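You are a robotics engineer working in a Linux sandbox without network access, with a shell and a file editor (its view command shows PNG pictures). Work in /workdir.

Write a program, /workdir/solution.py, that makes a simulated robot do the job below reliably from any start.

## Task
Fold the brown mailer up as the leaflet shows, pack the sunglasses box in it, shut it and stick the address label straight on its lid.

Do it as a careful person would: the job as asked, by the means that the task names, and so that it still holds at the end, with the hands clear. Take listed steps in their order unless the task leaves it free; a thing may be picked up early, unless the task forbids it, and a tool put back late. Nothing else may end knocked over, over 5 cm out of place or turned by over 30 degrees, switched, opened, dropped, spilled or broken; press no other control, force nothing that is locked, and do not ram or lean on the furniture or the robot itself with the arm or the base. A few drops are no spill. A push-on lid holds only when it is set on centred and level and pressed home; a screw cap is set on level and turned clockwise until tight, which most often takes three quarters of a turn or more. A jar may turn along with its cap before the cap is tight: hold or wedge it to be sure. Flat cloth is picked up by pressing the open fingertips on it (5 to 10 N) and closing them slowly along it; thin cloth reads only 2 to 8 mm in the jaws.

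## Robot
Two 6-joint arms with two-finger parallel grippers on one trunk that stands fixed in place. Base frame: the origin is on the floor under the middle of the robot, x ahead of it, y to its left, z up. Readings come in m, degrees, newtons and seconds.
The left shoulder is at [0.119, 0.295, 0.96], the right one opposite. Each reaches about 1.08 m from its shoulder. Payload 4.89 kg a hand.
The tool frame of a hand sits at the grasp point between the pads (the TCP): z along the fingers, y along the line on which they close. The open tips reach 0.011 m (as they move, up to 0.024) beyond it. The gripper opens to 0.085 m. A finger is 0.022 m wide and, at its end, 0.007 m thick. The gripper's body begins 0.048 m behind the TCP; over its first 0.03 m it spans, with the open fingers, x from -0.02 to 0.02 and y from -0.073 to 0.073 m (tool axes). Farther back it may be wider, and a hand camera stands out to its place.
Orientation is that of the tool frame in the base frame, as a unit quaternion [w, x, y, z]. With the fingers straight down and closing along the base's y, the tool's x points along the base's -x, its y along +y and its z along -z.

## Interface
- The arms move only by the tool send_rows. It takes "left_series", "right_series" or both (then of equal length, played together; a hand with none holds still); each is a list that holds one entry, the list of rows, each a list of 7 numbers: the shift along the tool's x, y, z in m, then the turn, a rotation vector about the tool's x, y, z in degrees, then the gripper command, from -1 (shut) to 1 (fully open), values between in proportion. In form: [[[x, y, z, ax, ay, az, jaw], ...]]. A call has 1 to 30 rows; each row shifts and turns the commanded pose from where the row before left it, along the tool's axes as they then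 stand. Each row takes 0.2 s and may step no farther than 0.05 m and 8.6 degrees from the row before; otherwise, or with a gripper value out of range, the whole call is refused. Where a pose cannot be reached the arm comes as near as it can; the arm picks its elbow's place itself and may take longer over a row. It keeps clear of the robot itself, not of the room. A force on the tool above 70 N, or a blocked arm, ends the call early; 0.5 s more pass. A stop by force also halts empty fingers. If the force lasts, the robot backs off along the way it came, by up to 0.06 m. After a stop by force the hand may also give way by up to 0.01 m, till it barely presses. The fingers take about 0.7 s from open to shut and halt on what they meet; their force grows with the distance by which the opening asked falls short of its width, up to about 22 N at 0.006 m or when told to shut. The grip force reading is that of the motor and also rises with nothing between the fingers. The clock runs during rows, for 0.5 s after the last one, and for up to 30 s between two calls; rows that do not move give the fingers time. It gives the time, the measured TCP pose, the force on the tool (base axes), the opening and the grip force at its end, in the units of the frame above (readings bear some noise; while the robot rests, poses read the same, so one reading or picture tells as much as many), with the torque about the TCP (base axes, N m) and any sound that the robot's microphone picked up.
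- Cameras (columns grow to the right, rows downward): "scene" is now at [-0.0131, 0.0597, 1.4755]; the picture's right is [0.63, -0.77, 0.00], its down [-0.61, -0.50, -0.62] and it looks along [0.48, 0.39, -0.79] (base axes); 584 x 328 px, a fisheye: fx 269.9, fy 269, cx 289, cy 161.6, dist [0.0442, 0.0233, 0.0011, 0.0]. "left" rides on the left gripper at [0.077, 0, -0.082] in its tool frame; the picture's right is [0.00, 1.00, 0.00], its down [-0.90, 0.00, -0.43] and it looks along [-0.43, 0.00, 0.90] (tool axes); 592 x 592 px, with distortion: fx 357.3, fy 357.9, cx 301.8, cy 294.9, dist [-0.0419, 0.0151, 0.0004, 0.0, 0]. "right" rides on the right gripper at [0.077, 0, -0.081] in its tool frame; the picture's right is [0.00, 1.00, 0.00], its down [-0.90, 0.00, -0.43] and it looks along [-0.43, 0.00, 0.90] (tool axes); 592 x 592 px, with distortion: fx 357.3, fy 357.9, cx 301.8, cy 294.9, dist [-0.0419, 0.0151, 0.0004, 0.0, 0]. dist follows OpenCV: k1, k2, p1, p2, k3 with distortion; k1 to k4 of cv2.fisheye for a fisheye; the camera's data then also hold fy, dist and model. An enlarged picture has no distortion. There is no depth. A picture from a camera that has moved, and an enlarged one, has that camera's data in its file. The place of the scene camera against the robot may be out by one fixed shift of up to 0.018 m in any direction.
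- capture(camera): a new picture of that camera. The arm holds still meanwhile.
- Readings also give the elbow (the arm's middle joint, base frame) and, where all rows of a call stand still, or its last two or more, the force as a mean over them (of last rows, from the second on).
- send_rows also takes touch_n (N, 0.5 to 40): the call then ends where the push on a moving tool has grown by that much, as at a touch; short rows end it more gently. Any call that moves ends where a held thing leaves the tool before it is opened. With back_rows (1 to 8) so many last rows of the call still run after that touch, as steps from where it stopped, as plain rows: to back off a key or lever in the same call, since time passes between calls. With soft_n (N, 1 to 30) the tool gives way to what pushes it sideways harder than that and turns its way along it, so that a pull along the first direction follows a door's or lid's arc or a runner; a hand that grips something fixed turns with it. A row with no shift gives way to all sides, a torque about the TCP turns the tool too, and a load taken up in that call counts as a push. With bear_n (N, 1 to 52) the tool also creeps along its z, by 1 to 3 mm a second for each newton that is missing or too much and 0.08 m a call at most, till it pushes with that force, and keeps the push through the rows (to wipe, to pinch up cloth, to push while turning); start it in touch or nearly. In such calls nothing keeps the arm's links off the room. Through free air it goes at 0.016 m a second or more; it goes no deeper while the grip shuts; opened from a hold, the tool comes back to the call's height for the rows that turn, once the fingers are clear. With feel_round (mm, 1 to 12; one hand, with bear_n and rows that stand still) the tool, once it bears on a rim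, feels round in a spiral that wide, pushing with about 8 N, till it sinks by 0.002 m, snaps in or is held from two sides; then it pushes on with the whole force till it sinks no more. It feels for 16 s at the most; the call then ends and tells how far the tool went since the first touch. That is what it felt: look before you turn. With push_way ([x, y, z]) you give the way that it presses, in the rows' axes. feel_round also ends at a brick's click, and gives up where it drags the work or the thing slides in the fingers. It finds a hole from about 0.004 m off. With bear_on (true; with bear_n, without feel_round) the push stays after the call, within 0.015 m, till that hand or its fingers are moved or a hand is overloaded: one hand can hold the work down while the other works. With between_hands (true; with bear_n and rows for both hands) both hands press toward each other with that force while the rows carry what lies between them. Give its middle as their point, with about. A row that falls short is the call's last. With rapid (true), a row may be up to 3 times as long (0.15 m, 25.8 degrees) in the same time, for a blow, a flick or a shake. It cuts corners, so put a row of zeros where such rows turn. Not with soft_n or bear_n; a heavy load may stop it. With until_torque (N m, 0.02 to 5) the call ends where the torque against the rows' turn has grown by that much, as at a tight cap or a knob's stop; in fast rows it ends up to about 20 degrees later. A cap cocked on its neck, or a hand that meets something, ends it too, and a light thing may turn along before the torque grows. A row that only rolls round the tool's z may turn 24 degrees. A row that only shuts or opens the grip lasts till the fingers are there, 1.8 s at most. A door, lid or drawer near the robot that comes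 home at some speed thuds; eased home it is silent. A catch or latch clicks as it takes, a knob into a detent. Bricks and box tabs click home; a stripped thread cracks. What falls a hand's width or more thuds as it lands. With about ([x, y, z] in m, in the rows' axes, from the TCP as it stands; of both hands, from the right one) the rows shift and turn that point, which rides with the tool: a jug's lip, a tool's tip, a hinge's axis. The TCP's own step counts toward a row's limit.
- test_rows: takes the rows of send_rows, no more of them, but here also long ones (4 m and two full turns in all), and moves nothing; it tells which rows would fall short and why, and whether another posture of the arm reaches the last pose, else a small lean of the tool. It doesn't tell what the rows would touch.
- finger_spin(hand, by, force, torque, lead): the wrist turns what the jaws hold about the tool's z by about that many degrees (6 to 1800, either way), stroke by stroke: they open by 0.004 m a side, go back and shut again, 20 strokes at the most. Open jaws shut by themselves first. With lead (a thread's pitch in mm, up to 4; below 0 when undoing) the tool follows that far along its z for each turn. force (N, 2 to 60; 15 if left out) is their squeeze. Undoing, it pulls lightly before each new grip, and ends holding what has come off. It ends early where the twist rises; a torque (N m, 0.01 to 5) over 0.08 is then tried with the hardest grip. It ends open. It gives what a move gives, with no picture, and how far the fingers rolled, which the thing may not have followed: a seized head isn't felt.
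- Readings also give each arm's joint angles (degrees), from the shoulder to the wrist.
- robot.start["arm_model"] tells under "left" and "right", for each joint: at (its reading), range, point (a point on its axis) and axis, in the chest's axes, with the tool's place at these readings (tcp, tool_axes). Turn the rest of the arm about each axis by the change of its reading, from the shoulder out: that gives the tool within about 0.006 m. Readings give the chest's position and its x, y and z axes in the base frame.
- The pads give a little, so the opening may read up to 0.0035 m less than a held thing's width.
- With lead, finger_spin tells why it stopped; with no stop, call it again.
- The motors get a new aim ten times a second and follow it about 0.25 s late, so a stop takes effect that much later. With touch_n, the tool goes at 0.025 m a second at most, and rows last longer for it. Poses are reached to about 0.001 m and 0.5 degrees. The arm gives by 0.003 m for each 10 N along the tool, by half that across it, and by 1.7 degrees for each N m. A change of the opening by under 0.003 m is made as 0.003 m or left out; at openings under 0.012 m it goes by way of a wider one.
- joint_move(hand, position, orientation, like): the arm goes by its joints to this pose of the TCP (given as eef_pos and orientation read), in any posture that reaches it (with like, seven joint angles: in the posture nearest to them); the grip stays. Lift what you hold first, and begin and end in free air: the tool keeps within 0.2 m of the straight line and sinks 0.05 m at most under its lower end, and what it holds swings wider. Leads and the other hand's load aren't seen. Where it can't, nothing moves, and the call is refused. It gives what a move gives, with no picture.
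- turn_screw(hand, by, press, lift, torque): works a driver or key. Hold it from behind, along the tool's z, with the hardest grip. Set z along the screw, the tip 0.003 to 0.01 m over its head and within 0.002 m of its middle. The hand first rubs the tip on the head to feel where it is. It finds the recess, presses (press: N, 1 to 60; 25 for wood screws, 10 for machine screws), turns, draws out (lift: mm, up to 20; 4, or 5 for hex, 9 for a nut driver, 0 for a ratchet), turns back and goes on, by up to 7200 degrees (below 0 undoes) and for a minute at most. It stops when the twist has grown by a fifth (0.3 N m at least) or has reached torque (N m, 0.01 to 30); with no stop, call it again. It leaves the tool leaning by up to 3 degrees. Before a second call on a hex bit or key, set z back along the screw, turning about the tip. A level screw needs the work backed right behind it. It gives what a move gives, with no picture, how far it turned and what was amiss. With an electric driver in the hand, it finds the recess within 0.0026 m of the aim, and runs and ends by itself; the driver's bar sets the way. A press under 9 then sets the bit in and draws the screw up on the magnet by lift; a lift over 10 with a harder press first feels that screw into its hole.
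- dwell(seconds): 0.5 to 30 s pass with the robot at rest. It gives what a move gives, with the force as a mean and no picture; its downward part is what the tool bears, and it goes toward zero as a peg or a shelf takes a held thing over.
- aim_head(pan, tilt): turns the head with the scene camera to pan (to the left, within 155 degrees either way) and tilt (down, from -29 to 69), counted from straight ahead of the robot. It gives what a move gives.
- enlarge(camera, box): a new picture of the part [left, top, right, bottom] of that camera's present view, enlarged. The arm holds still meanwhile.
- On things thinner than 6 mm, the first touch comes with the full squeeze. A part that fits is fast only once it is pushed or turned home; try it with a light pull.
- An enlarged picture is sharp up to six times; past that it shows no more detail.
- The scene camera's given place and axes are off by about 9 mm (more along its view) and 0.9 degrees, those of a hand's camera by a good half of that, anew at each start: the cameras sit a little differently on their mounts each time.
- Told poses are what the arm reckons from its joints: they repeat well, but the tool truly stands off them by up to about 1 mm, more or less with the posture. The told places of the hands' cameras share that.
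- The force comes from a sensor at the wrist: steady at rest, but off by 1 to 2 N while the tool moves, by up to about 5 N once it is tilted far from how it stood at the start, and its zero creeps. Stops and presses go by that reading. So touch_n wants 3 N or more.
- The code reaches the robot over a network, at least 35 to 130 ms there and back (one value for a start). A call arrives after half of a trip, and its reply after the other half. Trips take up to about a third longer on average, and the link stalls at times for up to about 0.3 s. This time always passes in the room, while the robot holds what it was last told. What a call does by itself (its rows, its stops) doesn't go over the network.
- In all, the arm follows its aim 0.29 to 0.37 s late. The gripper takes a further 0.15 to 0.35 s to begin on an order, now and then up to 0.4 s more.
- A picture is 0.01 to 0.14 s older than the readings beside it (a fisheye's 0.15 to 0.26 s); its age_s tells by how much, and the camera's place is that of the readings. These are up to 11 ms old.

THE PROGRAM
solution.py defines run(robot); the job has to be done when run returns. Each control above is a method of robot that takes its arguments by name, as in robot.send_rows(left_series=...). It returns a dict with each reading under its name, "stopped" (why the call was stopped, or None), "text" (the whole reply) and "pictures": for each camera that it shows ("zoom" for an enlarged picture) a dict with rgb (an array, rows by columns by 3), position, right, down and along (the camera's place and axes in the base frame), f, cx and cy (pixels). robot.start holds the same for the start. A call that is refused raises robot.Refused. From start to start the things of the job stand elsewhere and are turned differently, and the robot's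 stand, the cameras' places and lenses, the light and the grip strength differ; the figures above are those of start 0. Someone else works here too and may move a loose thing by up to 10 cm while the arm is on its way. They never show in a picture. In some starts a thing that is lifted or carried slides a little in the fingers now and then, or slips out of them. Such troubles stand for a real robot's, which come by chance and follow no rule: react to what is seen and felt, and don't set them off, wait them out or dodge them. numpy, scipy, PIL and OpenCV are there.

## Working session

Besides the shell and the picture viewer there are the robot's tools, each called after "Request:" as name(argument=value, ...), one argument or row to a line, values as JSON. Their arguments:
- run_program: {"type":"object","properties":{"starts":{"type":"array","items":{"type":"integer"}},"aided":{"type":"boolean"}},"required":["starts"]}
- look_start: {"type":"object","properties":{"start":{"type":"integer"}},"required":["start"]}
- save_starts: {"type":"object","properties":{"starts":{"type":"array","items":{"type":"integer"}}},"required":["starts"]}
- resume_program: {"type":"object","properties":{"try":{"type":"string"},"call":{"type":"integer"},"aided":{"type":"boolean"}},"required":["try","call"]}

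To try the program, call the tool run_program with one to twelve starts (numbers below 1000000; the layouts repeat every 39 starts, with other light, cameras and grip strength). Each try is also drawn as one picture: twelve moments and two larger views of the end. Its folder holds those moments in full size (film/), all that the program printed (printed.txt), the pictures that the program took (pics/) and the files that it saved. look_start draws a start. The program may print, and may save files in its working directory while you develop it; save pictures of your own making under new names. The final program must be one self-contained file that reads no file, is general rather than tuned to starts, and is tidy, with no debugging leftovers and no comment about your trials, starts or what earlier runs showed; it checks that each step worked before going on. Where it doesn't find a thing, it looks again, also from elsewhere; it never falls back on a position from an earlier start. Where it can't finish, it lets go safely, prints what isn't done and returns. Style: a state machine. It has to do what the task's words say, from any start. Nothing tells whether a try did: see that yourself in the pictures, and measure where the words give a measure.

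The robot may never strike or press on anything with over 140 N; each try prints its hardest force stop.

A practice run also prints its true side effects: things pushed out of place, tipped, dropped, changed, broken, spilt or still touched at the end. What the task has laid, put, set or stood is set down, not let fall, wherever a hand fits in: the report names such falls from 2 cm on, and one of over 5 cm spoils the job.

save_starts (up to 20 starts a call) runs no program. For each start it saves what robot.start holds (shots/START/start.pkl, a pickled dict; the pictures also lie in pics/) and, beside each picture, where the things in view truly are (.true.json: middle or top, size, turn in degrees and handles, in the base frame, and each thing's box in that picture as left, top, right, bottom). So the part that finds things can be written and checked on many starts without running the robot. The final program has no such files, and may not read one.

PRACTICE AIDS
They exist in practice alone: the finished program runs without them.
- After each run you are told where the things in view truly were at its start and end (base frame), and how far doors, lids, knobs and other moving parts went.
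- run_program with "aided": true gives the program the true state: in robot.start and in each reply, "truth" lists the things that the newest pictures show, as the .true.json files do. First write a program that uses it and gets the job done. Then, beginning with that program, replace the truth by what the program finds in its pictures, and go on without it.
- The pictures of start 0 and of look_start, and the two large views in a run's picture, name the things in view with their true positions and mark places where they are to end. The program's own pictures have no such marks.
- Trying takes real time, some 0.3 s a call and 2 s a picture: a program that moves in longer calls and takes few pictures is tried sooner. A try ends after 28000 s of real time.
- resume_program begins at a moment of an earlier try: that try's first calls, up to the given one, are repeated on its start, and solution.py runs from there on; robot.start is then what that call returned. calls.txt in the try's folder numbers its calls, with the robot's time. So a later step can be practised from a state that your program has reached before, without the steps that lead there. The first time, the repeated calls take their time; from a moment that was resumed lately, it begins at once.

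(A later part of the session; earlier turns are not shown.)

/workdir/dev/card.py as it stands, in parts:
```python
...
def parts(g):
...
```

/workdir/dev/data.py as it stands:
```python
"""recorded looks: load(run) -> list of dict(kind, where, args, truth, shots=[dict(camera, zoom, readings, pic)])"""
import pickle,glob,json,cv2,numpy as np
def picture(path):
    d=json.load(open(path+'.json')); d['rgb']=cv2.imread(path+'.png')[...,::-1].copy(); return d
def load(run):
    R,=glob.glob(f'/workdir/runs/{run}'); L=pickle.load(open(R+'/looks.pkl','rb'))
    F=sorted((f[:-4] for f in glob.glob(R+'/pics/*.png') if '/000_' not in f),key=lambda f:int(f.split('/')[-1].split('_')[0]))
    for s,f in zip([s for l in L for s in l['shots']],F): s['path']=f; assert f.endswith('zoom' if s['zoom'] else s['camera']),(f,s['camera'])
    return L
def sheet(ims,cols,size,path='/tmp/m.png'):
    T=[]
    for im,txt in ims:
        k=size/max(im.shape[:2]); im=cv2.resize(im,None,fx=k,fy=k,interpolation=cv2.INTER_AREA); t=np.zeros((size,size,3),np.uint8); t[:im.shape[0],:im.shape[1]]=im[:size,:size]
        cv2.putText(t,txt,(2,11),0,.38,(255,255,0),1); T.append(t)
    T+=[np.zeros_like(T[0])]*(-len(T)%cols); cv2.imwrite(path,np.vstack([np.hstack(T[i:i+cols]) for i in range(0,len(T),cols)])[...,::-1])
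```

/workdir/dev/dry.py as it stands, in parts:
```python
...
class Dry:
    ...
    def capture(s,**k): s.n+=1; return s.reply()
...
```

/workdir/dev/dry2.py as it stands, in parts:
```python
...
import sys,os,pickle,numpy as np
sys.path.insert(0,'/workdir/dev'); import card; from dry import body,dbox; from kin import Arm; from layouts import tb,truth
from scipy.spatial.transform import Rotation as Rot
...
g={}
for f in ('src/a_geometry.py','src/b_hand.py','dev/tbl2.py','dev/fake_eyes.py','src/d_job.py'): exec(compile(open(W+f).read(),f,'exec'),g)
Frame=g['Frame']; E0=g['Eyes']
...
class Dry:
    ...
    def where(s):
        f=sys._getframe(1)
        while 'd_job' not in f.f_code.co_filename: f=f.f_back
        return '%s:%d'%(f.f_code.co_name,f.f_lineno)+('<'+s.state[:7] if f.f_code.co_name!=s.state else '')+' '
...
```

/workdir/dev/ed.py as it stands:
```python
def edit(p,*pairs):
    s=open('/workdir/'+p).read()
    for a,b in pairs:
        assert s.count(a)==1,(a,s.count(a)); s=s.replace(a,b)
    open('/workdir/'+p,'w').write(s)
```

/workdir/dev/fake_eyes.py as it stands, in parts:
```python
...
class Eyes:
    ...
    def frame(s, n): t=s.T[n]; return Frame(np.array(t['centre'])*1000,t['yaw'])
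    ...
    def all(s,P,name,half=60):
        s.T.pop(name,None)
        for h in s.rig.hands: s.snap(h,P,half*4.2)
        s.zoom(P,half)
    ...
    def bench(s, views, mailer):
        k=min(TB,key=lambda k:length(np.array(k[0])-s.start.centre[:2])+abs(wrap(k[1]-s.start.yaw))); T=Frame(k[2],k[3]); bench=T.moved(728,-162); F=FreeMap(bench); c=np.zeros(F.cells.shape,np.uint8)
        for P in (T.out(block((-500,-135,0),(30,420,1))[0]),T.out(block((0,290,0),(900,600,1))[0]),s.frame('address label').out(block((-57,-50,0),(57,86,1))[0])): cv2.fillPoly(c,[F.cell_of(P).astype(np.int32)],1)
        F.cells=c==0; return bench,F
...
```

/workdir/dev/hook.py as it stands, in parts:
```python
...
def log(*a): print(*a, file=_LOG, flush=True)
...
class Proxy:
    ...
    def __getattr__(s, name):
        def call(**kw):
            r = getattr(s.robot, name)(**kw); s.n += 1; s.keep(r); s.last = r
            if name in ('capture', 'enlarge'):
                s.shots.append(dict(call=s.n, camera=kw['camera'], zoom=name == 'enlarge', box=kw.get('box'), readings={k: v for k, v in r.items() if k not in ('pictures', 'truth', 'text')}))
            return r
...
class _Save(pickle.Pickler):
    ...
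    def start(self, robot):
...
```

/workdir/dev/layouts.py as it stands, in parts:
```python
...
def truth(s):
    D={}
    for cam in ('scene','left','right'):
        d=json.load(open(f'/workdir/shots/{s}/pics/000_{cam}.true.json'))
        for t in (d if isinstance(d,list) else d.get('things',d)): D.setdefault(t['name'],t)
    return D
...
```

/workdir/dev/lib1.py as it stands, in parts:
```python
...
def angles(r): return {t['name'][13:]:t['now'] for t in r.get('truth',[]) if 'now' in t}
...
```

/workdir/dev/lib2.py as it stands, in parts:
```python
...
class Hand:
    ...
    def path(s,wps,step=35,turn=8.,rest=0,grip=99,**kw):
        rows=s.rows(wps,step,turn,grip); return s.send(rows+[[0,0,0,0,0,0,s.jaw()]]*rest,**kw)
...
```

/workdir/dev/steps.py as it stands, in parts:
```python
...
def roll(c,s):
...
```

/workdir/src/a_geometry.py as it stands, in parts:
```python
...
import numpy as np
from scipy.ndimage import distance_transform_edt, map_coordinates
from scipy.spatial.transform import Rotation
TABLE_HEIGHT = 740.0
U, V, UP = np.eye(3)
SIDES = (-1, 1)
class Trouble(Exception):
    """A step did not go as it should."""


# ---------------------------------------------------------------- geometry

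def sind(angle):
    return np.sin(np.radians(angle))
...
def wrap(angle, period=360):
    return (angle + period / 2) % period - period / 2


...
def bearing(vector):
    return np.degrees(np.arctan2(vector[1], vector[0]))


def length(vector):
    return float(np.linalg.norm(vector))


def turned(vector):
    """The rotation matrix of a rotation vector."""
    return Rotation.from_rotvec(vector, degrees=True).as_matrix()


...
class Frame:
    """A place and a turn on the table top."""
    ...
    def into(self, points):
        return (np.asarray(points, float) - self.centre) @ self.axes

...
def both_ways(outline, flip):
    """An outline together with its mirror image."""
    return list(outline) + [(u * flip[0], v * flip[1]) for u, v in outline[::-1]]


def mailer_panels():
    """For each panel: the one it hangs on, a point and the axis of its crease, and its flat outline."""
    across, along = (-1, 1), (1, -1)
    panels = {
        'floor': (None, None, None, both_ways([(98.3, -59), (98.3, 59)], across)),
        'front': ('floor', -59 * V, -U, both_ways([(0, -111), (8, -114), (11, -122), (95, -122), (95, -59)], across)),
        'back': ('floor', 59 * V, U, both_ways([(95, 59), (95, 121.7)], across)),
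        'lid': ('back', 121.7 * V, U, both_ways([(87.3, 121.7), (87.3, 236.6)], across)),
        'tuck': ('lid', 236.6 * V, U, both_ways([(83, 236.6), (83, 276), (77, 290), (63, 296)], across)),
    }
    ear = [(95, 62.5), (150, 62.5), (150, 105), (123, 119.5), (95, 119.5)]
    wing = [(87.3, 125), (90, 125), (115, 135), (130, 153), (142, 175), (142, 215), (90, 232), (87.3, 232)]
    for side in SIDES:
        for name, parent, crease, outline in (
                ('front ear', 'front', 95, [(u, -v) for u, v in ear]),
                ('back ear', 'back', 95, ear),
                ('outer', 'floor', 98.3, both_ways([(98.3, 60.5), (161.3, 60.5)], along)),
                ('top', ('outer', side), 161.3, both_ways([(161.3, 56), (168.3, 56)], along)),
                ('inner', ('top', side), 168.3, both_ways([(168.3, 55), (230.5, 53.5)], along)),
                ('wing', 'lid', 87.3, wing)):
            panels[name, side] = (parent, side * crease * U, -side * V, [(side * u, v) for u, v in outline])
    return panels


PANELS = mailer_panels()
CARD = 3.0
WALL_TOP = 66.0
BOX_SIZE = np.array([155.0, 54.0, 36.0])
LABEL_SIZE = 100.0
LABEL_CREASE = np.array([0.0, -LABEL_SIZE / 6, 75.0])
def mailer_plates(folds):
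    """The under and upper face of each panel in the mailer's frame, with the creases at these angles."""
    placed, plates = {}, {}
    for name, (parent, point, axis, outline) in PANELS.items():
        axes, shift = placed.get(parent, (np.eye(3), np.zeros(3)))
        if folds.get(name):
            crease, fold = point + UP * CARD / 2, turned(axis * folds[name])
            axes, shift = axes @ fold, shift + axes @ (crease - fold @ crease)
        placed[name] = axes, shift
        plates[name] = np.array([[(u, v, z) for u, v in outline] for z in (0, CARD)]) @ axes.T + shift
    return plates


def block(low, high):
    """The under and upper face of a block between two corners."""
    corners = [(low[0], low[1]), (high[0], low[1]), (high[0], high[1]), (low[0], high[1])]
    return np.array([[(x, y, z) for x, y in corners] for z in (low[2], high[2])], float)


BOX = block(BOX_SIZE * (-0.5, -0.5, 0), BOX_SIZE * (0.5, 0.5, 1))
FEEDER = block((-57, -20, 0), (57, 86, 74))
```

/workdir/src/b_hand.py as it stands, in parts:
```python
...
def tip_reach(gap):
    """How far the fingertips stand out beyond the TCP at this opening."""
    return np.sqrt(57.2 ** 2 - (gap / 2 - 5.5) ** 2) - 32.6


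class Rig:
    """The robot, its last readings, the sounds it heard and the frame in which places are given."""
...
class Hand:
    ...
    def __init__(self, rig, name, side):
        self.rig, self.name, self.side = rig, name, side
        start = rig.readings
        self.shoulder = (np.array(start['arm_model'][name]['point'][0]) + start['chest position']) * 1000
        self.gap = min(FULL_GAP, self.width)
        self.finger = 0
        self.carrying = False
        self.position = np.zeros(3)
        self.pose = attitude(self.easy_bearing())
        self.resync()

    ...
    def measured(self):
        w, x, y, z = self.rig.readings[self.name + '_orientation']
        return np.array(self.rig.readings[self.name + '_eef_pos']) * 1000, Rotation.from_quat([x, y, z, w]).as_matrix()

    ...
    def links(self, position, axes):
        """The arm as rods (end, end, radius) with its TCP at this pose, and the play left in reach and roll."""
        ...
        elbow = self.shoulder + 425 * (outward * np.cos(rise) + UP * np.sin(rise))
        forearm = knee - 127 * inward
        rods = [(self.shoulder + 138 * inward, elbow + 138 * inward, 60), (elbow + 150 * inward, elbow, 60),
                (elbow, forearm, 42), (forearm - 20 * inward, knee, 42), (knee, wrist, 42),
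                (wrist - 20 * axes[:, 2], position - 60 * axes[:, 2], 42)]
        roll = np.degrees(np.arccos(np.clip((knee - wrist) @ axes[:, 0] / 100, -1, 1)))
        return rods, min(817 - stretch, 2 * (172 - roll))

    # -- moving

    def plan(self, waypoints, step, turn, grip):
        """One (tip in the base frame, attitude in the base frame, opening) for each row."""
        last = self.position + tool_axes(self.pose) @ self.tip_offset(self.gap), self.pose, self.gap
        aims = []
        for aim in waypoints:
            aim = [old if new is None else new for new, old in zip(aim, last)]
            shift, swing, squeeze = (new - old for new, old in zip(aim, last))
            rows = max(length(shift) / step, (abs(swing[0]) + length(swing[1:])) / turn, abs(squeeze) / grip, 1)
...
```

```bash
cd /workdir
cat > src/c_vision.py <<'E'

# ---------------------------------------------------------------- pictures

# Colours are (lightness, warmth, greenness) in logarithms, counted from the colour of the card.
GREY = np.array([0.04, -0.47, -0.04])
COLOUR_TESTS = {
    'brown': lambda light, warm, green: [(warm + 0.28) / 0.1],
    'blue': lambda light, warm, green: [(-0.62 - warm) / 0.08, (0.07 - green) / 0.05, (light + 0.9) / 0.15],
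    'teal': lambda light, warm, green: [(green - 0.06) / 0.06, (-0.6 - warm) / 0.1],
    'pale': lambda light, warm, green: [(warm + 0.6) / 0.1, (-0.22 - warm) / 0.1, (light + 0.45) / 0.2],
    'dark': lambda light, warm, green: [(-0.65 - light) / 0.15, (0.08 - green) / 0.05],
}
BALL = np.array([way / length(way) for way in np.indices((3, 3, 3)).reshape(3, -1).T - 1 if way.any()])


class Camera:
    """A lens at a place.  Its error is a shift and a turn in its own axes."""

    def __init__(self, name, picture, error):
        self.name, self.error = name, error
        self.position = np.array(picture['position']) * 1000
        self.axes = np.array([picture['right'], picture['down'], picture['along']]).T
        self.focal = np.array([picture['f'], picture.get('fy', picture['f'])])
        self.middle = np.array([picture['cx'], picture['cy']])
        self.size = np.array(picture['rgb'].shape[1::-1])
        self.fisheye = picture.get('model') == 'fisheye'
        self.bulge = picture.get('dist', (0, 0))[:2]

    def local(self, points):
        seen = (points - self.position) @ self.axes
        return seen - self.error[:3] - np.cross(np.radians(self.error[3:]), seen)

    def pixels(self, local):
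        flat = local[..., :2] / np.maximum(local[..., 2:], 1)
        if any(self.bulge):
            radius = np.linalg.norm(flat, axis=-1, keepdims=True) + 1e-9
            angle = np.arctan(radius) if self.fisheye else radius
            square = np.minimum(angle, 1.5) ** 2
            flat = flat * angle / radius * (1 + self.bulge[0] * square + self.bulge[1] * square ** 2)
        return np.clip(flat * self.focal + self.middle - 0.5, -5000, 5000)

    def fill(self, canvas, local):
        """Paint what a convex solid covers."""
        ahead = local[local[:, 2] > 15]
        if len(ahead) > 2:
            cv2.fillConvexPoly(canvas, cv2.convexHull(np.round(self.pixels(ahead)).astype(np.int32)), 1)


class View(Camera):
    """A picture, together with the parts of it that the arms may hide."""

    def __init__(self, name, picture, error, tint, rods):
        super().__init__(name, picture, error)
        red, green, blue = np.log(cv2.GaussianBlur(picture['rgb'].astype(np.float32), (0, 0), 1) + 6).transpose(2, 0, 1)
        self.colour = np.dstack([(red + green + blue) / 3, red - blue, green - (red + blue) / 2])
        self.tint, self.maps = tint, {}
        self.hidden = np.zeros(red.shape, np.uint8)
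        for one, other, radius in rods:
            joints = np.linspace(one, other, 5)
            for piece in zip(joints, joints[1:]):
                self.fill(self.hidden, self.local(np.concatenate([end + BALL * radius for end in piece])))

    def evidence(self, kind):
        """For each pixel: 1 where it has this colour, -1 where it has not, 0 where there is no telling."""
        if kind not in self.maps:
            colour = (self.colour - self.tint).astype(np.float32).transpose(2, 0, 1)
            match = np.clip(np.min(COLOUR_TESTS[kind](*colour), axis=0), -1, 1)
            unclear = self.hidden > 0
            if kind in ('brown', 'teal'):
                unclear = (unclear | (colour[0] < -0.75)) & (match < 0)
            self.maps[kind] = np.where(unclear, np.float32(0), match)
        return self.maps[kind]

    def read(self, kind, local):
        column, row = np.moveaxis(self.pixels(local), -1, 0)
        return map_coordinates(self.evidence(kind), [row, column], order=1)

    def contrast(self, kind, points, normals, depth):
        """The evidence a little inside and a little outside of an outline."""
        return self.read(kind, points - normals * depth), self.read(kind, points + normals * depth)

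    def edges(self, kind, points, normals, reach):
        """How far along each normal the thing ends, and how plainly."""
        step, window = reach / 8, 4
        steps = np.arange(-8 - window, 8 + window) + 0.5
        outside = np.maximum(-self.read(kind, points[:, None] + normals[:, None] * steps[:, None] * step), 0)
        sums = np.cumsum(np.pad(outside, ((0, 0), (1, 0))), axis=1)
        before, after = sums[:, window:-window] - sums[:, :-2 * window], sums[:, 2 * window:] - sums[:, window:-window]
        places = np.arange(-8, 9)
        rows, best = np.arange(len(points)), np.argmax(after - before - 0.08 * abs(places), axis=1)
        before, after = before[rows, best], after[rows, best]
        found = (places[best] + np.clip(window - after - before, -1, 1)) * step
        inside = np.max([self.read(kind, points + normals * (found - depth)[:, None]) for depth in (2.5, 5)], axis=0)
        return found, np.clip(2 * (after - before) / window - 0.8, 0, 1) * np.clip(inside, 0, 1)

    def cover(self, kind, solids):
        """The evidence summed over all that the solids cover, in square mm."""
        canvas, local = np.zeros_like(self.hidden), self.local(solids)
        for solid in local:
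            self.fill(canvas, solid.reshape(-1, 3))
        return self.evidence(kind)[canvas > 0].sum() * (local[..., 2].mean() / self.focal[0]) ** 2


def outline(solids, spacing, room):
    """Points on the outline of convex prisms, as a camera at the origin sees them with this much room outside.

    Gives a function that makes the points from the prisms' corners, and the outward normals.
    """
    count = solids.shape[2]
    ring = np.arange(count)
    first, second = np.r_[ring, ring + count, ring], np.r_[np.roll(ring, 1), np.roll(ring, 1) + count, ring + count]
    corners = solids.reshape(len(solids), -1, 3)
    normals = np.cross(corners[:, first], corners[:, second])
    sizes = np.linalg.norm(normals, axis=-1)
    normals /= sizes[..., None] + 1e-9
    heights = normals @ corners.transpose(0, 2, 1)
    below, above = heights.max(axis=-1) < 1e-3, heights.min(axis=-1) > -1e-3
    rim = (below | above) & (sizes > 1e-3)
    normals[above] *= -1
    solid, edge = np.nonzero(rim)
    distance = np.linalg.norm(corners[solid, first[edge]] + corners[solid, second[edge]], axis=-1) / 2
    numbers = np.round(sizes[rim] / distance / spacing).astype(int)
    part = np.concatenate([(np.arange(number) + 0.5) / max(number, 1) for number in numbers])[:, None]
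    solid, edge = np.repeat(solid, numbers), np.repeat(edge, numbers)

    def place(prisms):
        ends = prisms.reshape(corners.shape)
        return ends[solid, first[edge]] * (1 - part) + ends[solid, second[edge]] * part

    outward, covered = normals[solid, edge], np.zeros(len(part), bool)
    for depth in (2.5, room / 2, room):
        beyond = normals @ (place(solids) + outward * depth).T
        covered |= (np.where(rim[..., None], beyond, -1).max(axis=1) < 1).any(axis=0)
    solid, edge, part = solid[~covered], edge[~covered], part[~covered]
    return place, outward[~covered]


def search(parts, views, frame, span, turns, step=8):
    """The frame within a span, at one of these turns, in which a thing's outline shows best."""
    offsets = np.arange(-span, span + 1, step)
    shifts = np.array([(x, y, 0) for x in offsets for y in offsets], float)

    def scores(outlines, shifts, most):
        total = np.zeros(len(shifts))
        for view, kind, points, normals in outlines:
            chosen = np.unique(np.linspace(0, len(points) - 1, most).astype(int))
            moved = points[chosen] + (shifts @ view.axes)[:, None]
            total += np.subtract(*view.contrast(kind, moved, normals[chosen], step)).mean(axis=1)
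        return total

    options = []
    for turn in turns:
        outlines = []
        for view in views:
            for kind, solids in parts.items():
                local = view.local(frame.moved(turn=turn).out(solids))
                place, normals = outline(local, 10, 2 * step)
                outlines += [(view, kind, place(local), normals)] * (len(normals) > 0)
        likely = shifts[np.argsort(-scores(outlines, shifts, 14))[:60]]
        total = scores(outlines, likely, 100)
        options.append((total.max(), turn, *likely[total.argmax()]))
    _, turn, *shift = max(options)
    return Frame(frame.centre + shift, frame.yaw + turn)


def support(kind, solids, views):
    """The share of a thing's outline, where it can be seen, that the pictures bear out."""
    agreeing, visible = 0, 10
    for view in views:
        local = view.local(solids)
        place, normals = outline(local, 5, 8)
        inside, outside = view.contrast(kind, place(local), normals, 4)
        agreeing += np.sum((inside > 0) & (outside < 0))
        visible += np.sum((inside != 0) & (outside != 0))
    return agreeing / visible


class FreeMap:
    """Where the table top is bare, or the floor lies below."""

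    cell, origin = 4.0, np.array([-900, -280, 0])

    def __init__(self, bench, views, known):
        self.bench = bench
        row, column = np.indices((200, 240))
        points = self.origin + np.dstack([column, row, 0 * row]) * self.cell
        bare = np.max([view.read('blue', view.local(bench.out(points))) for view in views], axis=0) > 0.5
        cells = (bare | (points[..., 1] < 12)).astype(np.uint8)
        for corners in known:
            cv2.fillPoly(cells, [self.cell_of(corners).astype(np.int32)], 1)
        self.cells = cv2.morphologyEx(cells, cv2.MORPH_CLOSE, np.ones((5, 5), np.uint8)) > 0

    def cell_of(self, points):
        return (self.bench.into(points) - self.origin)[..., :2] / self.cell


# ---------------------------------------------------------------- finding things

CAMERAS = ('left', 'right', 'scene')
MOUNTING = np.array([[4, 4, 5, 0.4, 0.4, 0.4], [4, 4, 5, 0.4, 0.4, 0.4], [8, 8, 14, 0.8, 0.8, 0.8]])
WOBBLE = np.tile([0.6, 0.6, 0.6, 0.06, 0.06, 0.06], 3)
REACHES = (24, 16, 10, 6, 4, 4)
PLAIN = 0.85
PASSABLE = 0.55


class Eyes:
    """The three cameras.  Things are found by fitting their outlines to the colour edges in all pictures at once."""

    def __init__(self, rig):
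        self.rig = rig
        self.errors = np.zeros((3, 6))
        self.trust = np.diag(MOUNTING.ravel() ** -2.0)
        self.tints = {name: np.zeros(3) for name in CAMERAS}
        self.cameras = {name: Camera(name, rig.readings['pictures'][name], error) for name, error in zip(CAMERAS, self.errors)}
        self.mounts = {}
        for hand in rig.hands:
            (position, axes), camera = hand.measured(), self.cameras[hand.name]
            self.mounts[hand.name] = hand, (camera.position - position) @ axes, axes.T @ camera.axes

    # -- taking pictures

    def view(self, name, picture):
        rods = [rod for hand in self.rig.hands for rod in hand.shape(own_camera=hand.name == name)]
        return View(name, picture, self.cameras[name].error, self.tints[name], rods)

    def whole(self, name):
        return self.view(name, self.rig.robot.capture(camera=name)['pictures'][name])

    def around(self, solids, margin=110, names=CAMERAS):
        """Enlarged pictures of some solids and their surroundings, from each camera that faces them."""
        points, views = solids.reshape(-1, 3), []
        for name in names:
            camera = self.cameras[name]
            if name in self.mounts:
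                hand, place, turn = self.mounts[name]
                position, axes = hand.measured()
                camera.position, camera.axes = position + axes @ place, axes @ turn
            local = camera.local(points)
            pixels = camera.pixels(local)
            if np.mean(((pixels > 0) & (pixels < camera.size)).all(axis=1)) > 0.1:
                pixels = camera.pixels(np.concatenate([local + way * margin for way in (U, -U, V, -V)]))
                box = np.clip([pixels.min(axis=0), pixels.max(axis=0)], 0, camera.size)
                reply = self.rig.robot.enlarge(camera=name, box=[int(side) for side in box.ravel()])
                views.append(self.view(name, reply['pictures']['zoom']))
        return views

    def face(self, place):
        """Turn the head toward a place."""
        way = place - self.cameras['scene'].position
        tilt = np.degrees(np.arctan2(-way[2], length(way[:2])))
        self.rig.robot.aim_head(pan=float(bearing(way)), tilt=float(np.clip(tilt, 0, 65)))
        self.cameras['scene'] = self.whole('scene')

    # -- fitting

    def fit(self, kind, shape, spreads, views, reaches=REACHES, learn=None):
        """The values, near zero by their spreads, for which the solids of shape(values) fit the pictures.

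        The cameras' errors are fitted along with them; they are kept if there is a first guess to learn from.
        """
        count, known = len(spreads), self.errors.copy()
        prior = block_diag(np.diag(np.array(spreads) ** -2.0), self.trust, 2)
        state = np.r_[np.zeros(count), np.zeros(18) if learn is None else (learn - known).ravel(), 0]
        for reach in reaches:
            solids = shape(state[:count])
            slopes = [(shape(state[:count] + nudge) - solids) * 10 for nudge in np.eye(count) / 10]
            rows, offsets, weights = [np.zeros((0, len(state)))], [[]], [[]]
            for view in views:
                local = view.local(solids)
                place, normals = outline(local, 5, reach)
                points, first = place(local), count + 6 * CAMERAS.index(view.name)
                found, plainness = view.edges(kind, points, normals, reach)
                row = np.zeros((len(points), len(state)))
                row[:, :count] = np.transpose([np.sum(place(slope) @ view.axes * normals, axis=1) for slope in slopes])
                row[:, first:first + 6] = np.c_[-normals, np.radians(np.cross(normals, points))]
                row[:, -1] = 1
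                rows.append(row)
                offsets.append(found - state[-1])
                weights.append(plainness / 4 / (0.5 + (points[:, 2] / view.focal[0]) ** 2 / 2))
            rows, offsets, weights = (np.concatenate(lot) for lot in (rows, offsets, weights))
            change, tolerance = np.zeros(len(state)), reach * 2
            for _ in range(5):
                weighted = rows.T * weights / (1 + ((offsets - rows @ change) / tolerance) ** 2) ** 2
                information = weighted @ rows + prior
                change = np.linalg.solve(information, weighted @ offsets - prior @ state)
                tolerance = max(tolerance / 2, reach / 3)
            state += change
            self.errors[:] = known + state[count:-1].reshape(3, 6)
        share = support(kind, shape(state[:count]), views)
        if learn is None:
            self.errors[:] = known
        else:
            self.trust = np.linalg.inv(np.linalg.inv(information)[count:-1, count:-1] + np.diag(WOBBLE ** 2))
        return state[:count], share
E
python - <<'E'
import sys; sys.path.insert(0,'/workdir/dev')
from ed import edit
edit('src/a_geometry.py',
("from scipy.ndimage","from scipy.linalg import block_diag\nfrom scipy.ndimage"),
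("both_ways([(0, -111), (8, -114), (11, -122), (95, -122), (95, -59)], across)","both_ways([(95, -122), (95, -59)], across)"),
('''    """The under and upper face of each panel in the mailer's frame, with the creases at these angles."""
    placed, plates = {}, {}
''','''    """The under and upper face of each panel, eight corners each, with the creases at these angles."""
    placed, plates = {}, []
'''),
('''        plates[name] = np.array([[(u, v, z) for u, v in outline] for z in (0, CARD)]) @ axes.T + shift
    return plates
''','''        corners = outline + outline[-1:] * (8 - len(outline))
        plates.append(np.array([[(u, v, z) for u, v in corners] for z in (0, CARD)]) @ axes.T + shift)
    return np.array(plates)
'''),
('''    """The under and upper face of a block between two corners."""
    corners = [(low[0], low[1]), (high[0], low[1]), (high[0], high[1]), (low[0], high[1])]
    return np.array([[(x, y, z) for x, y in corners] for z in (low[2], high[2])], float)
''','''    """A block between two corners, in the form of the mailer's plates."""
    corners = [(low[0], low[1]), (high[0], low[1]), (high[0], high[1]), (low[0], high[1])]
    return np.array([[[(x, y, z) for x, y in corners] for z in (low[2], high[2])]], float)
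'''),
('''FEEDER = block((-57, -20, 0), (57, 86, 74))
''','''LABEL = block((-LABEL_SIZE / 2, -LABEL_SIZE / 2, -0.2), (LABEL_SIZE / 2, LABEL_SIZE / 2, 0.2))
FEEDER = block((-57, -20, 0), (57, 86, 74))
TABLE = block((-800, 0, -30), (0, 450, 0))
BLANK = mailer_plates({})
'''))
edit('src/b_hand.py',
('''    # -- moving
''','''    def shape(self, own_camera):
        """Rods that cover the arm, the hand and its fingers as they stand; its own camera sees only the fingers."""
        position, axes = self.measured()
        rods = [(one, other, radius + 14) for one, other, radius in self.links(position, axes)[0]]
        rods = [] if own_camera else rods + [(position - 100 * axes[:, 2], position + axes @ (85, 0, -100), 30)]
        for side in SIDES:
            base, knuckle, tip = (position + axes @ (0, side * y, z) for y, z in (
                (50, -65), (self.width / 2 + 16, -20), (self.width / 2 + 4, tip_reach(self.width) - 7)))
            rods += [(base, knuckle, 22), (knuckle, tip, 14)]
        return rods

    # -- moving
'''))
E
cat > dev/vis.py <<'E'
"""offline vision bench"""
import sys,time; sys.path.insert(0,'/workdir/dev')
from data import *; from layouts import truth,tb
for _f in ('a_geometry','b_hand','c_vision'): exec(compile(open(f'/workdir/src/{_f}.py').read(),_f,'exec'))
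np.set_printoptions(precision=1,suppress=True,linewidth=220)
class Stub:
    def __init__(s,n): s.start=pickle.load(open(f'/workdir/shots/{n%39}/start.pkl','rb'))
def TF(t): return Frame(np.array(t['centre'])*1000,t['yaw'])
def FR(p): return Frame(np.array(p[1]),p[2])
def err(F,T,per=360): return np.r_[T.into(F.centre)[:2],wrap(F.yaw-T.yaw,per)]
def eyes_for(n): return Eyes(Rig(Stub(n)))
def views_of(E,shots,dedupe=True):
    out=[]
    for i,s in enumerate(shots):
        if 'path' not in s: continue
        if dedupe and not s['zoom'] and i+1<len(shots) and shots[i+1]['zoom'] and shots[i+1]['camera']==s['camera']: continue
        p=picture(s['path']); E.rig.readings=s['readings']; v=E.view(s['camera'],p); v.rgb=p['rgb']; out.append(v)
    return out
def draw(v,solids,kind=None,mask=True):
    im=v.rgb.copy()
    if mask: im[v.hidden>0]=im[v.hidden>0]//2+np.array([60,0,60],np.uint8)
    l=v.local(solids); pl,n=outline(l,5,8); P=pl(l)
    if kind: i,o=v.contrast(kind,P,n,4); col=[(0,255,0) if a>0 and b<0 else (255,255,0) if a==0 or b==0 else (255,0,0) for a,b in zip(i,o)]
    for k,p in enumerate(v.pixels(P)): cv2.circle(im,(int(p[0]*16),int(p[1]*16)),22,col[k] if kind else (0,255,0),-1,cv2.LINE_AA,4)
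    return im
E
cat > /tmp/l.py <<'E'
exec(open('/workdir/dev/vis.py').read())
ims=[]
for n in range(39):
    E=eyes_for(n); p=E.rig.readings['pictures']['scene']; t0=time.time(); v=E.view('scene',p); v.rgb=p['rgb']
    c=v.colour.reshape(-1,3); E.tints['scene'][:]=np.median(c[c[:,0]>4.2],0)-GREY
    mid=v.position+v.axes[:,2]*(v.position[2]-740)/-v.axes[2,2]
    F=search({'brown':BLANK},[v],Frame(mid,0),600,range(0,360,6),12); t1=time.time()
    x,sh=E.fit('brown',lambda x:F.moved(*x).out(BLANK),(30,30,10),[v]); G=F.moved(*x); T=TF(truth(n)['brown mailer'])
    print(n,err(F,T),err(G,T),'%.2f'%sh,'%.0f'%length(mid-T.centre),'%.1f %.1f'%(t1-t0,time.time()-t1))
    ims.append((draw(v,G.out(BLANK),'brown'),str(n)))
sheet(ims[:6],3,520)
E
python /tmp/l.py
```

```text
0 [-35.1 -19.4   1. ] [-43.5 -10.6  -0.2] 0.74 149 2.3 0.0
1 [-34.3  -7.8  -1. ] [-18.6  -5.9   0.3] 0.61 459 2.1 0.0
2 [0.6 7.4 2. ] [-1.7  3.2 -0.4] 0.79 159 2.3 0.0
3 [-18.3 -16.2   0. ] [ -6.  -28.5  -1.2] 0.75 41 2.6 0.0
4 [  8.1 -15.6   0. ] [  5.6 -11.6  -0.5] 0.82 157 1.8 0.0
5 [-10.5 -12.2   1. ] [-16.7   6.   -0.7] 0.59 596 2.1 0.0
6 [ -8.7 -14.1  -2. ] [-14.3   1.9  -0.1] 0.80 202 2.0 0.1
7 [3.4 7.3 1. ] [-1.6 28.3 -0.9] 0.66 62 2.3 0.0
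8 [20.6 15.  -2. ] [21.7 29.3  0.6] 0.78 86 2.0 0.0
9 [11.7 -1.6  2. ] [5.9 8.4 0.7] 0.80 47 2.5 0.0
10 [  1.3 -14.9   0. ] [5.3 4.2 0.9] 0.79 173 2.2 0.0
11 [-13.   -6.1   3. ] [-10.1  12.8   0.2] 0.58 289 2.3 0.0
12 [ 4.7  0.4 -1. ] [15.8 -1.8  0.4] 0.78 405 2.4 0.0
13 [-6.6 -4.1  0. ] [-4.9 -0.9  0. ] 0.81 201 2.0 0.0
14 [4.  5.6 0. ] [ 6.9 11.4  0.6] 0.78 367 2.2 0.0
15 [ 47.7  37.3 108. ] [ 38.   41.  107.3] 0.12 626 2.2 0.0
16 [  2.7 -25.3  -3. ] [  8.3 -16.5  -0.1] 0.81 512 2.1 0.0
17 [27.5  9.8  0. ] [10.8  6.   0.1] 0.89 211 2.2 0.0
18 [-9.9  2.6  2. ] [-8.7 11.7  0.3] 0.60 166 2.2 0.0
19 [-10.  -17.9  -1. ] [ 0.9 -8.4 -0.8] 0.74 126 1.9 0.0
20 [-35.3  -9.4   1. ] [-26.8   8.4   0.7] 0.71 28 2.2 0.0
21 [-18.8   4.7  -3. ] [-16.1   6.4  -0.7] 0.80 129 2.0 0.0
22 [-13.   -5.8  -1. ] [ -0.2 -14.3  -1. ] 0.79 232 2.2 0.0
23 [ 8.  -5.9  2. ] [ 2.6 -1.   1.2] 0.80 181 1.9 0.0
24 [146.2 740.1 -41. ] [146.2 740.1 -41. ] 0.12 1204 1.8 0.0
25 [ 18.8 -11.3   2. ] [16.  -5.3  0.3] 0.72 181 2.0 0.0
26 [-23.4 -21.3   3. ] [-26.5 -17.4   0.9] 0.88 193 2.0 0.0
27 [-8.   3.2 -4. ] [-2.3  5.9 -1.1] 0.83 411 2.2 0.0
28 [12.5 25.1 -1. ] [12.6 23.5  1.2] 0.82 19 2.0 0.0
29 [ 31.5 -20.2  -1. ] [ 39.8 -18.1   0.1] 0.70 132 2.3 0.0
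30 [ -1.8 -28.4   2. ] [  3.2 -16.8  -0.3] 0.62 180 2.3 0.0
31 [ 12.8 -27.5   2. ] [  9.1 -10.   -0.7] 0.81 117 2.3 0.0
32 [-14.2 -20.   -1. ] [-12.7  -5.7  -0.3] 0.43 193 2.4 0.0
33 [ -2.6 -39.7   1. ] [  0.5 -27.6  -0.1] 0.58 278 2.3 0.0
34 [17.7 25.3 -1. ] [10.  18.   0.3] 0.83 84 2.4 0.0
35 [ 4.6 12.   3. ] [ 3.5 17.4 -0.5] 0.68 47 2.3 0.0
36 [-4.9  9.4 -1. ] [11.3 12.9  0.1] 0.66 274 2.1 0.0
37 [-16.2 -19.3  -1. ] [-9.9 -6.8 -0. ] 0.76 109 1.9 0.0
38 [439.4 541.9 -71. ] [439.4 541.9 -71. ] 0.14 1271 2.3 0.0
```

```bash
cd /workdir && ls -la src/ && cat > /tmp/l.py <<'E'
exec(open('/workdir/dev/vis.py').read())
ims=[]
for n in (15,24,38,32,5,11):
    E=eyes_for(n); p=E.rig.readings['pictures']['scene']; v=E.view('scene',p); v.rgb=p['rgb']
    c=v.colour.reshape(-1,3); E.tints['scene'][:]=np.median(c[c[:,0]>4.2],0)-GREY
    T=TF(truth(n)['brown mailer']); print(n,T.centre,E.rig.readings['head pan, tilt'])
    ims.append((draw(v,T.out(BLANK),'brown'),str(n)))
sheet(ims,3,520)
import cv2; im=cv2.imread('/tmp/m.png'); cv2.imwrite('/tmp/m.png',np.vstack([im[:295],im[520:815]]))
C=np.array([TF(truth(n)['brown mailer']).centre for n in range(39)]); print(C.min(0),C.max(0))
E
python /tmp/l.py
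```

```text
total 76
drwxr-xr-x 2 agent agent  4096 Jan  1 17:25 .
drwxr-xr-x 9 agent agent  4096 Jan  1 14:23 ..
-rw-r--r-- 1 agent agent  6405 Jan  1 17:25 a_geometry.py
-rw-r--r-- 1 agent agent 10901 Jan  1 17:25 b_hand.py
-rw-r--r-- 1 agent agent 15030 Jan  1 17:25 c_vision.py
-rw-r--r-- 1 agent agent 32356 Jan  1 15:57 d_job.py
15 [ 717. -236.  740.] [-50.9, 37.6]
24 [620. 316. 740.] [38.0, 23.5]
38 [675. 346. 740.] [23.7, 21.8]
32 [633. 438. 740.] [21.1, 41.8]
5 [680. 354. 740.] [-9.1, 38.5]
11 [731. 360. 740.] [17.5, 54.3]
[ 529. -265.  740.] [748. 467. 740.]
```

View /tmp/m.png

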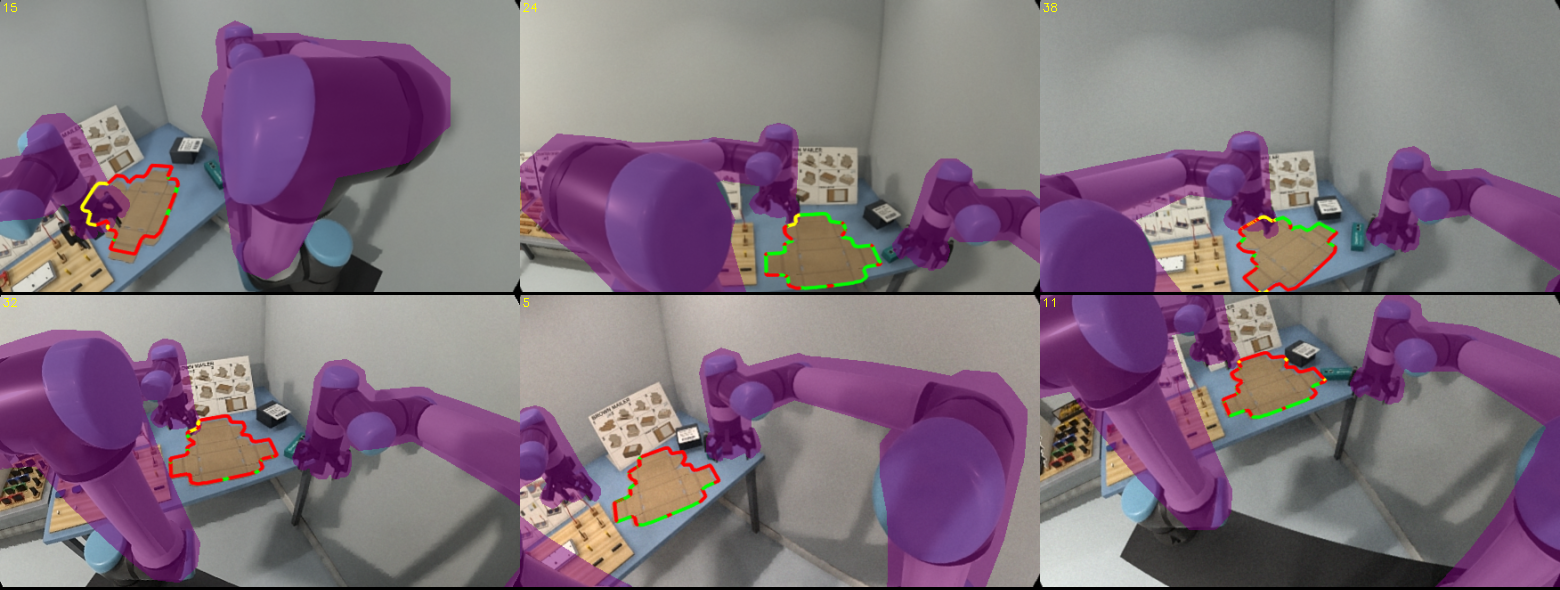

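```bash
cd /workdir && python - <<'E'
import sys; sys.path.insert(0,'/workdir/dev')
from ed import edit
s=open('src/c_vision.py').read()
s=s[:s.index("    # -- fitting")]
s+='''    # -- fitting

    def fit(self, kind, shape, spreads, views, reaches=REACHES, learn=None):
        """The values, near zero by their spreads, for which the solids of shape(values) fit the pictures.

        The cameras' errors are fitted along with them; they are kept if there is a first guess to learn from.
        """
        count, known = len(spreads), self.errors.copy()
        prior = block_diag(np.diag(np.array(spreads, float) ** -2), self.trust, 2)
        if learn is not None:
            self.errors[:] = learn
        state = np.r_[np.zeros(count), (self.errors - known).ravel(), 0]
        for reach in reaches:
            solids = shape(state[:count])
            slopes = [(shape(state[:count] + nudge) - solids) * 10 for nudge in np.eye(count) / 10]
            rows, offsets, weights = [np.zeros((0, len(state)))], [[]], [[]]
            for view in views:
                local = view.local(solids)
                place, normals = outline(local, 5, reach)
                points, first = place(local), count + 6 * CAMERAS.index(view.name)
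                found, plainness = view.edges(kind, points, normals, reach)
                row = np.zeros((len(points), len(state)))
                row[:, :count] = np.transpose([np.sum(place(slope) @ view.axes * normals, axis=1) for slope in slopes])
                row[:, first:first + 6] = np.c_[-normals, np.radians(np.cross(normals, points))]
                row[:, -1] = 1
                rows.append(row)
                offsets.append(found - state[-1])
                weights.append(plainness / 2 / (1 + (points[:, 2] / view.focal[0]) ** 2))
            rows, offsets, weights = (np.concatenate(lot) for lot in (rows, offsets, weights))
            change, tolerance = np.zeros(len(state)), reach * 2
            for _ in range(5):
                weighted = rows.T * weights / (1 + ((offsets - rows @ change) / tolerance) ** 2) ** 2
                information = weighted @ rows + prior
                change = np.linalg.solve(information, weighted @ offsets - prior @ state)
                tolerance = max(tolerance / 2, reach / 3)
            state += change
            self.errors[:] = known + state[count:-1].reshape(3, 6)
        share = support(kind, shape(state[:count]), views)
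        if learn is None:
            self.errors[:] = known
        else:
            self.trust = np.linalg.inv(np.linalg.inv(information)[count:-1, count:-1] + np.diag(WOBBLE ** 2))
        return state[:count], share

    def locate(self, parts, frame, views, spreads=(), turn=30):
        """Fit a thing where it is expected and, unless it shows plainly there, also where it may have been put.

        parts(bends) gives its solids by their colour; the first colour is fitted.  Gives frame, bends and support.
        """
        unbent = parts(np.zeros(len(spreads)))
        kind = next(iter(unbent))

        def settle(start):
            values, share = self.fit(kind, lambda v: start.moved(*v[:3]).out(parts(v[3:])[kind]), (20, 20, 8, *spreads), views)
            return start.moved(*values[:3]), values[3:], share

        best = settle(frame)
        if best[2] < PLAIN:
            other = settle(search(unbent, views, frame, 120, range(-turn, turn + 1, 6)))
            best = other if other[2] > best[2] + 0.05 else best
        return best

    def rigid(self, name, parts, frame, views=None, turn=30):
        views = views or self.around(frame.out(np.concatenate(list(parts.values()))))
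        frame, _, share = self.locate(lambda bends: parts, frame, views, turn=turn)
        if share < PASSABLE:
            raise Lost(f'the {name} is not to be seen')
        return frame

    # -- the first survey

    def find_blank(self):
        """Find the flat blank with the head's camera, turning the head until it shows."""
        for aside in (0, 450, -450):
            self.face(np.array([650, aside, TABLE_HEIGHT]))
            view = self.whole('scene')
            self.tints['scene'][:] = np.median(view.colour[(view.colour[..., 0] > 4) & (view.hidden == 0)], axis=0) - GREY
            frame = search({'brown': BLANK}, [view], Frame((650, 0), 0), 600, range(0, 360, 6), step=12)
            frame, _, share = self.locate(lambda bends: {'brown': BLANK}, frame, [view], turn=0)
            if share > PASSABLE:
                self.face(frame.centre)
                return frame
        raise Lost('the mailer is not to be seen')

    def calibrate(self, views, frame):
        """Learn each camera's tint and error from pictures of the flat blank; the first camera leads."""
        self.errors[:], self.trust = 0, np.diag(MOUNTING.ravel() ** -2)
        guess, middle = np.zeros((3, 6)), np.array([(u, v, CARD) for u in range(-50, 51, 10) for v in range(-40, 181, 10)])
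        for name in dict.fromkeys(view.name for view in views):
            own = [view for view in views if view.name == name]
            colours = np.concatenate([view.colours(view.local(frame.out(middle))) for view in own])
            if len(colours) < 50:
                raise Lost(f'the {name} camera does not see the mailer')
            self.tints[name][:] = np.median(colours, axis=0)
            seeming = search({'brown': BLANK}, own, frame, 96, range(-9, 10, 3))
            frame = seeming if name == views[0].name else frame
            guess[CAMERAS.index(name), :3] = (frame.centre - seeming.centre) @ own[0].axes
        values, _ = self.fit('brown', lambda v: frame.moved(*v).out(BLANK), (20, 20, 8), views, (24,) + REACHES, guess)
        frame = frame.moved(*values)
        if min(support('brown', frame.out(BLANK), [view]) for view in views if view.name != 'scene') < PASSABLE:
            raise Lost('the pictures of the mailer do not agree')
        return frame

    def bench(self, views, blank):
        """The frame at the table's front right corner, which lies to the right of the blank."""
        guess = Frame(blank.centre, bearing(blank.centre) - 90).moved(350, -50)
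        guess = search({'blue': TABLE}, views, guess, 400, range(-60, 61, 3), step=12)
        values, share = self.fit('blue', lambda v: guess.moved(*v).out(TABLE), (20, 20, 8), views)
        if share < PASSABLE / 2:
            raise Lost('the table\\'s edges are not to be seen')
        return guess.moved(*values)

    def find_box(self, views, bench):
        return self.box(search(BOX_PARTS, views, bench.moved(-350, 150), 400, range(0, 180, 10), step=10), views)

    def find_feeder(self, views, bench):
        return self.feeder(search(FEEDER_PARTS, views, bench.moved(-350, 200), 360, range(0, 360, 10), step=7), views)

    # -- later looks

    def box(self, frame, views=None):
        return self.rigid('sunglasses box', BOX_PARTS, frame, views, turn=60)

    def feeder(self, frame, views=None):
        return self.rigid('label', FEEDER_PARTS, frame, views)

    def mailer(self, frame, folds, doubtful=()):
        """The mailer's frame and the angles of its creases; the doubtful ones are tried over their whole range."""
        views = self.around(frame.out(mailer_plates(folds)))

        def settle(frame, folds):
            def bent(bends):
                return {name: folds[name] + bend for name, bend in zip(CREASES, bends)}

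            spreads = [5 if abs(folds[name]) > 8 else 1.5 for name in CREASES]
            frame, bends, share = self.locate(lambda b: {'brown': mailer_plates(bent(b))}, frame, views, spreads)
            return frame, bent(bends), share

        frame, folds, share = settle(frame, folds)
        for name in doubtful:
            def merit(angle):
                solids = frame.out(mailer_plates({**folds, name: angle}))
                return sum(view.cover('brown', solids) for view in views)

            angle = max(range(-60 if 'ear' in name[0] else 0, 121, 6), key=merit)
            if abs(angle - folds[name]) > 10 and merit(angle) > merit(folds[name]) + 500:
                frame, folds, share = settle(frame, {**folds, name: angle})
        if share < PASSABLE:
            raise Lost('the mailer is not to be seen')
        return frame, folds

    def held(self, name, kind, solids, place, axes, spreads):
        """Where a thing in the hand is, given where it should be: its place and its axes in the base frame."""
        def posed(values):
            return place + axes @ values[:3], axes @ turned(values[3:])

        def shape(values):
            origin, turn = posed(values)
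            return origin + solids @ turn.T

        values, share = self.fit(kind, shape, spreads, self.around(shape(np.zeros(6)), 60))
        if share < PASSABLE:
            raise Lost(f'the {name} is not to be seen in the hand')
        return posed(values)
'''
open('src/c_vision.py','w').write(s)
edit('src/c_vision.py',
("        self.trust = np.diag(MOUNTING.ravel() ** -2.0)","        self.trust = np.diag(MOUNTING.ravel() ** -2)"),
("PASSABLE = 0.55\n","PASSABLE = 0.55\nBOX_PARTS = {'teal': BOX}\nFEEDER_PARTS = {'pale': LABEL + UP * LABEL_CREASE[2], 'dark': FEEDER}\n"),
("        inside, outside = view.contrast(kind, place(local), normals, 4)\n","        points = place(local)\n        inside, outside = view.contrast(kind, points, normals, 3 + points[:, 2:] / view.focal[0])\n"),
("    def read(self, kind, local):\n",'''    def colours(self, local):
        """The colours at those of the points that nothing hides."""
        pixels = self.pixels(local)
        column, row = pixels[((pixels > 0) & (pixels < self.size)).all(axis=1)].astype(int).T
        return self.colour[row, column][self.hidden[row, column] == 0]

    def read(self, kind, local):
'''),
("        self.cameras['scene'] = self.whole('scene')\n","        picture = self.rig.robot.capture(camera='scene')['pictures']['scene']\n        self.cameras['scene'] = Camera('scene', picture, self.cameras['scene'].error)\n        return self.view('scene', picture)\n"),
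("            self.face(np.array([650, aside, TABLE_HEIGHT]))\n            view = self.whole('scene')\n","            view = self.face(np.array([650, aside, TABLE_HEIGHT]))\n"),
('"""Turn the head toward a place."""','"""Turn the head toward a place and take a picture."""'),
)
edit('src/a_geometry.py',
('''    """A step did not go as it should."""
''','''    """A step did not go as it should."""


class Lost(Trouble):
    """A thing does not show in the pictures."""
'''),
("PANELS = mailer_panels()\n","PANELS = mailer_panels()\nCREASES = list(PANELS)[1:]\n"))
E
cat > /tmp/l.py <<'E'
exec(open('/workdir/dev/vis.py').read())
import pickle
ims=[]
for run,n in (('043_start11',11),('043_start31',31),('042_start0',0),('042_start8',8)):
    L=load(run); E=eyes_for(n); T=truth(n); V_=views_of(E,L[1]['shots']); near=V_[1].name
    V_=[v for v in V_ if v.name==near]+[v for v in V_ if v.name!=near]
    TM=TF(T['brown mailer']); t0=time.time(); M=E.calibrate(V_,TM.moved(25,-20,1.5)); t1=time.time()
    print(run,'blank',err(M,TM),['%.2f'%support('brown',M.out(BLANK),[v]) for v in V_],'%.1f'%(t1-t0)); print(np.round(E.errors,2).tolist()); print(np.sqrt(np.diag(np.linalg.inv(E.trust))).round(2).tolist())
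    B=E.bench(V_,M); TB_=Frame(tb[n][0]*1000,tb[n][1]); t2=time.time(); print(' bench',err(B,TB_),'%.2f'%support('blue',B.out(TABLE),V_),'%.1f'%(t2-t1))
    X=E.find_box(V_,B); t3=time.time(); print(' box',err(X,TF(T['sunglasses box']),180),'%.2f'%support('teal',X.out(BOX),V_),'%.1f'%(t3-t2))
    F=E.find_feeder(V_,B); print(' feeder',err(F,TF(T['address label'])),'%.2f'%support('pale',F.out(FEEDER_PARTS['pale']),V_),'%.1f'%(time.time()-t3))
    if n in(11,31):
        for v in (V_[0],V_[3],V_[-1]): ims.append((draw(v,B.out(TABLE),'blue'),v.name))
sheet(ims,3,500)
E
python /tmp/l.py
```

```text
Traceback (most recent call last):
  File "/tmp/l.py", line 5, in <module>
    L=load(run); E=eyes_for(n); T=truth(n); V_=views_of(E,L[1]['shots']); near=V_[1].name
                                               ~~~~~~~~^^^^^^^^^^^^^^^^^
  File "<string>", line 17, in views_of
  File "c_vision", line 233, in view
  File "b_hand", line 119, in shape
  File "b_hand", line 64, in measured
KeyError: 'left_orientation'
```

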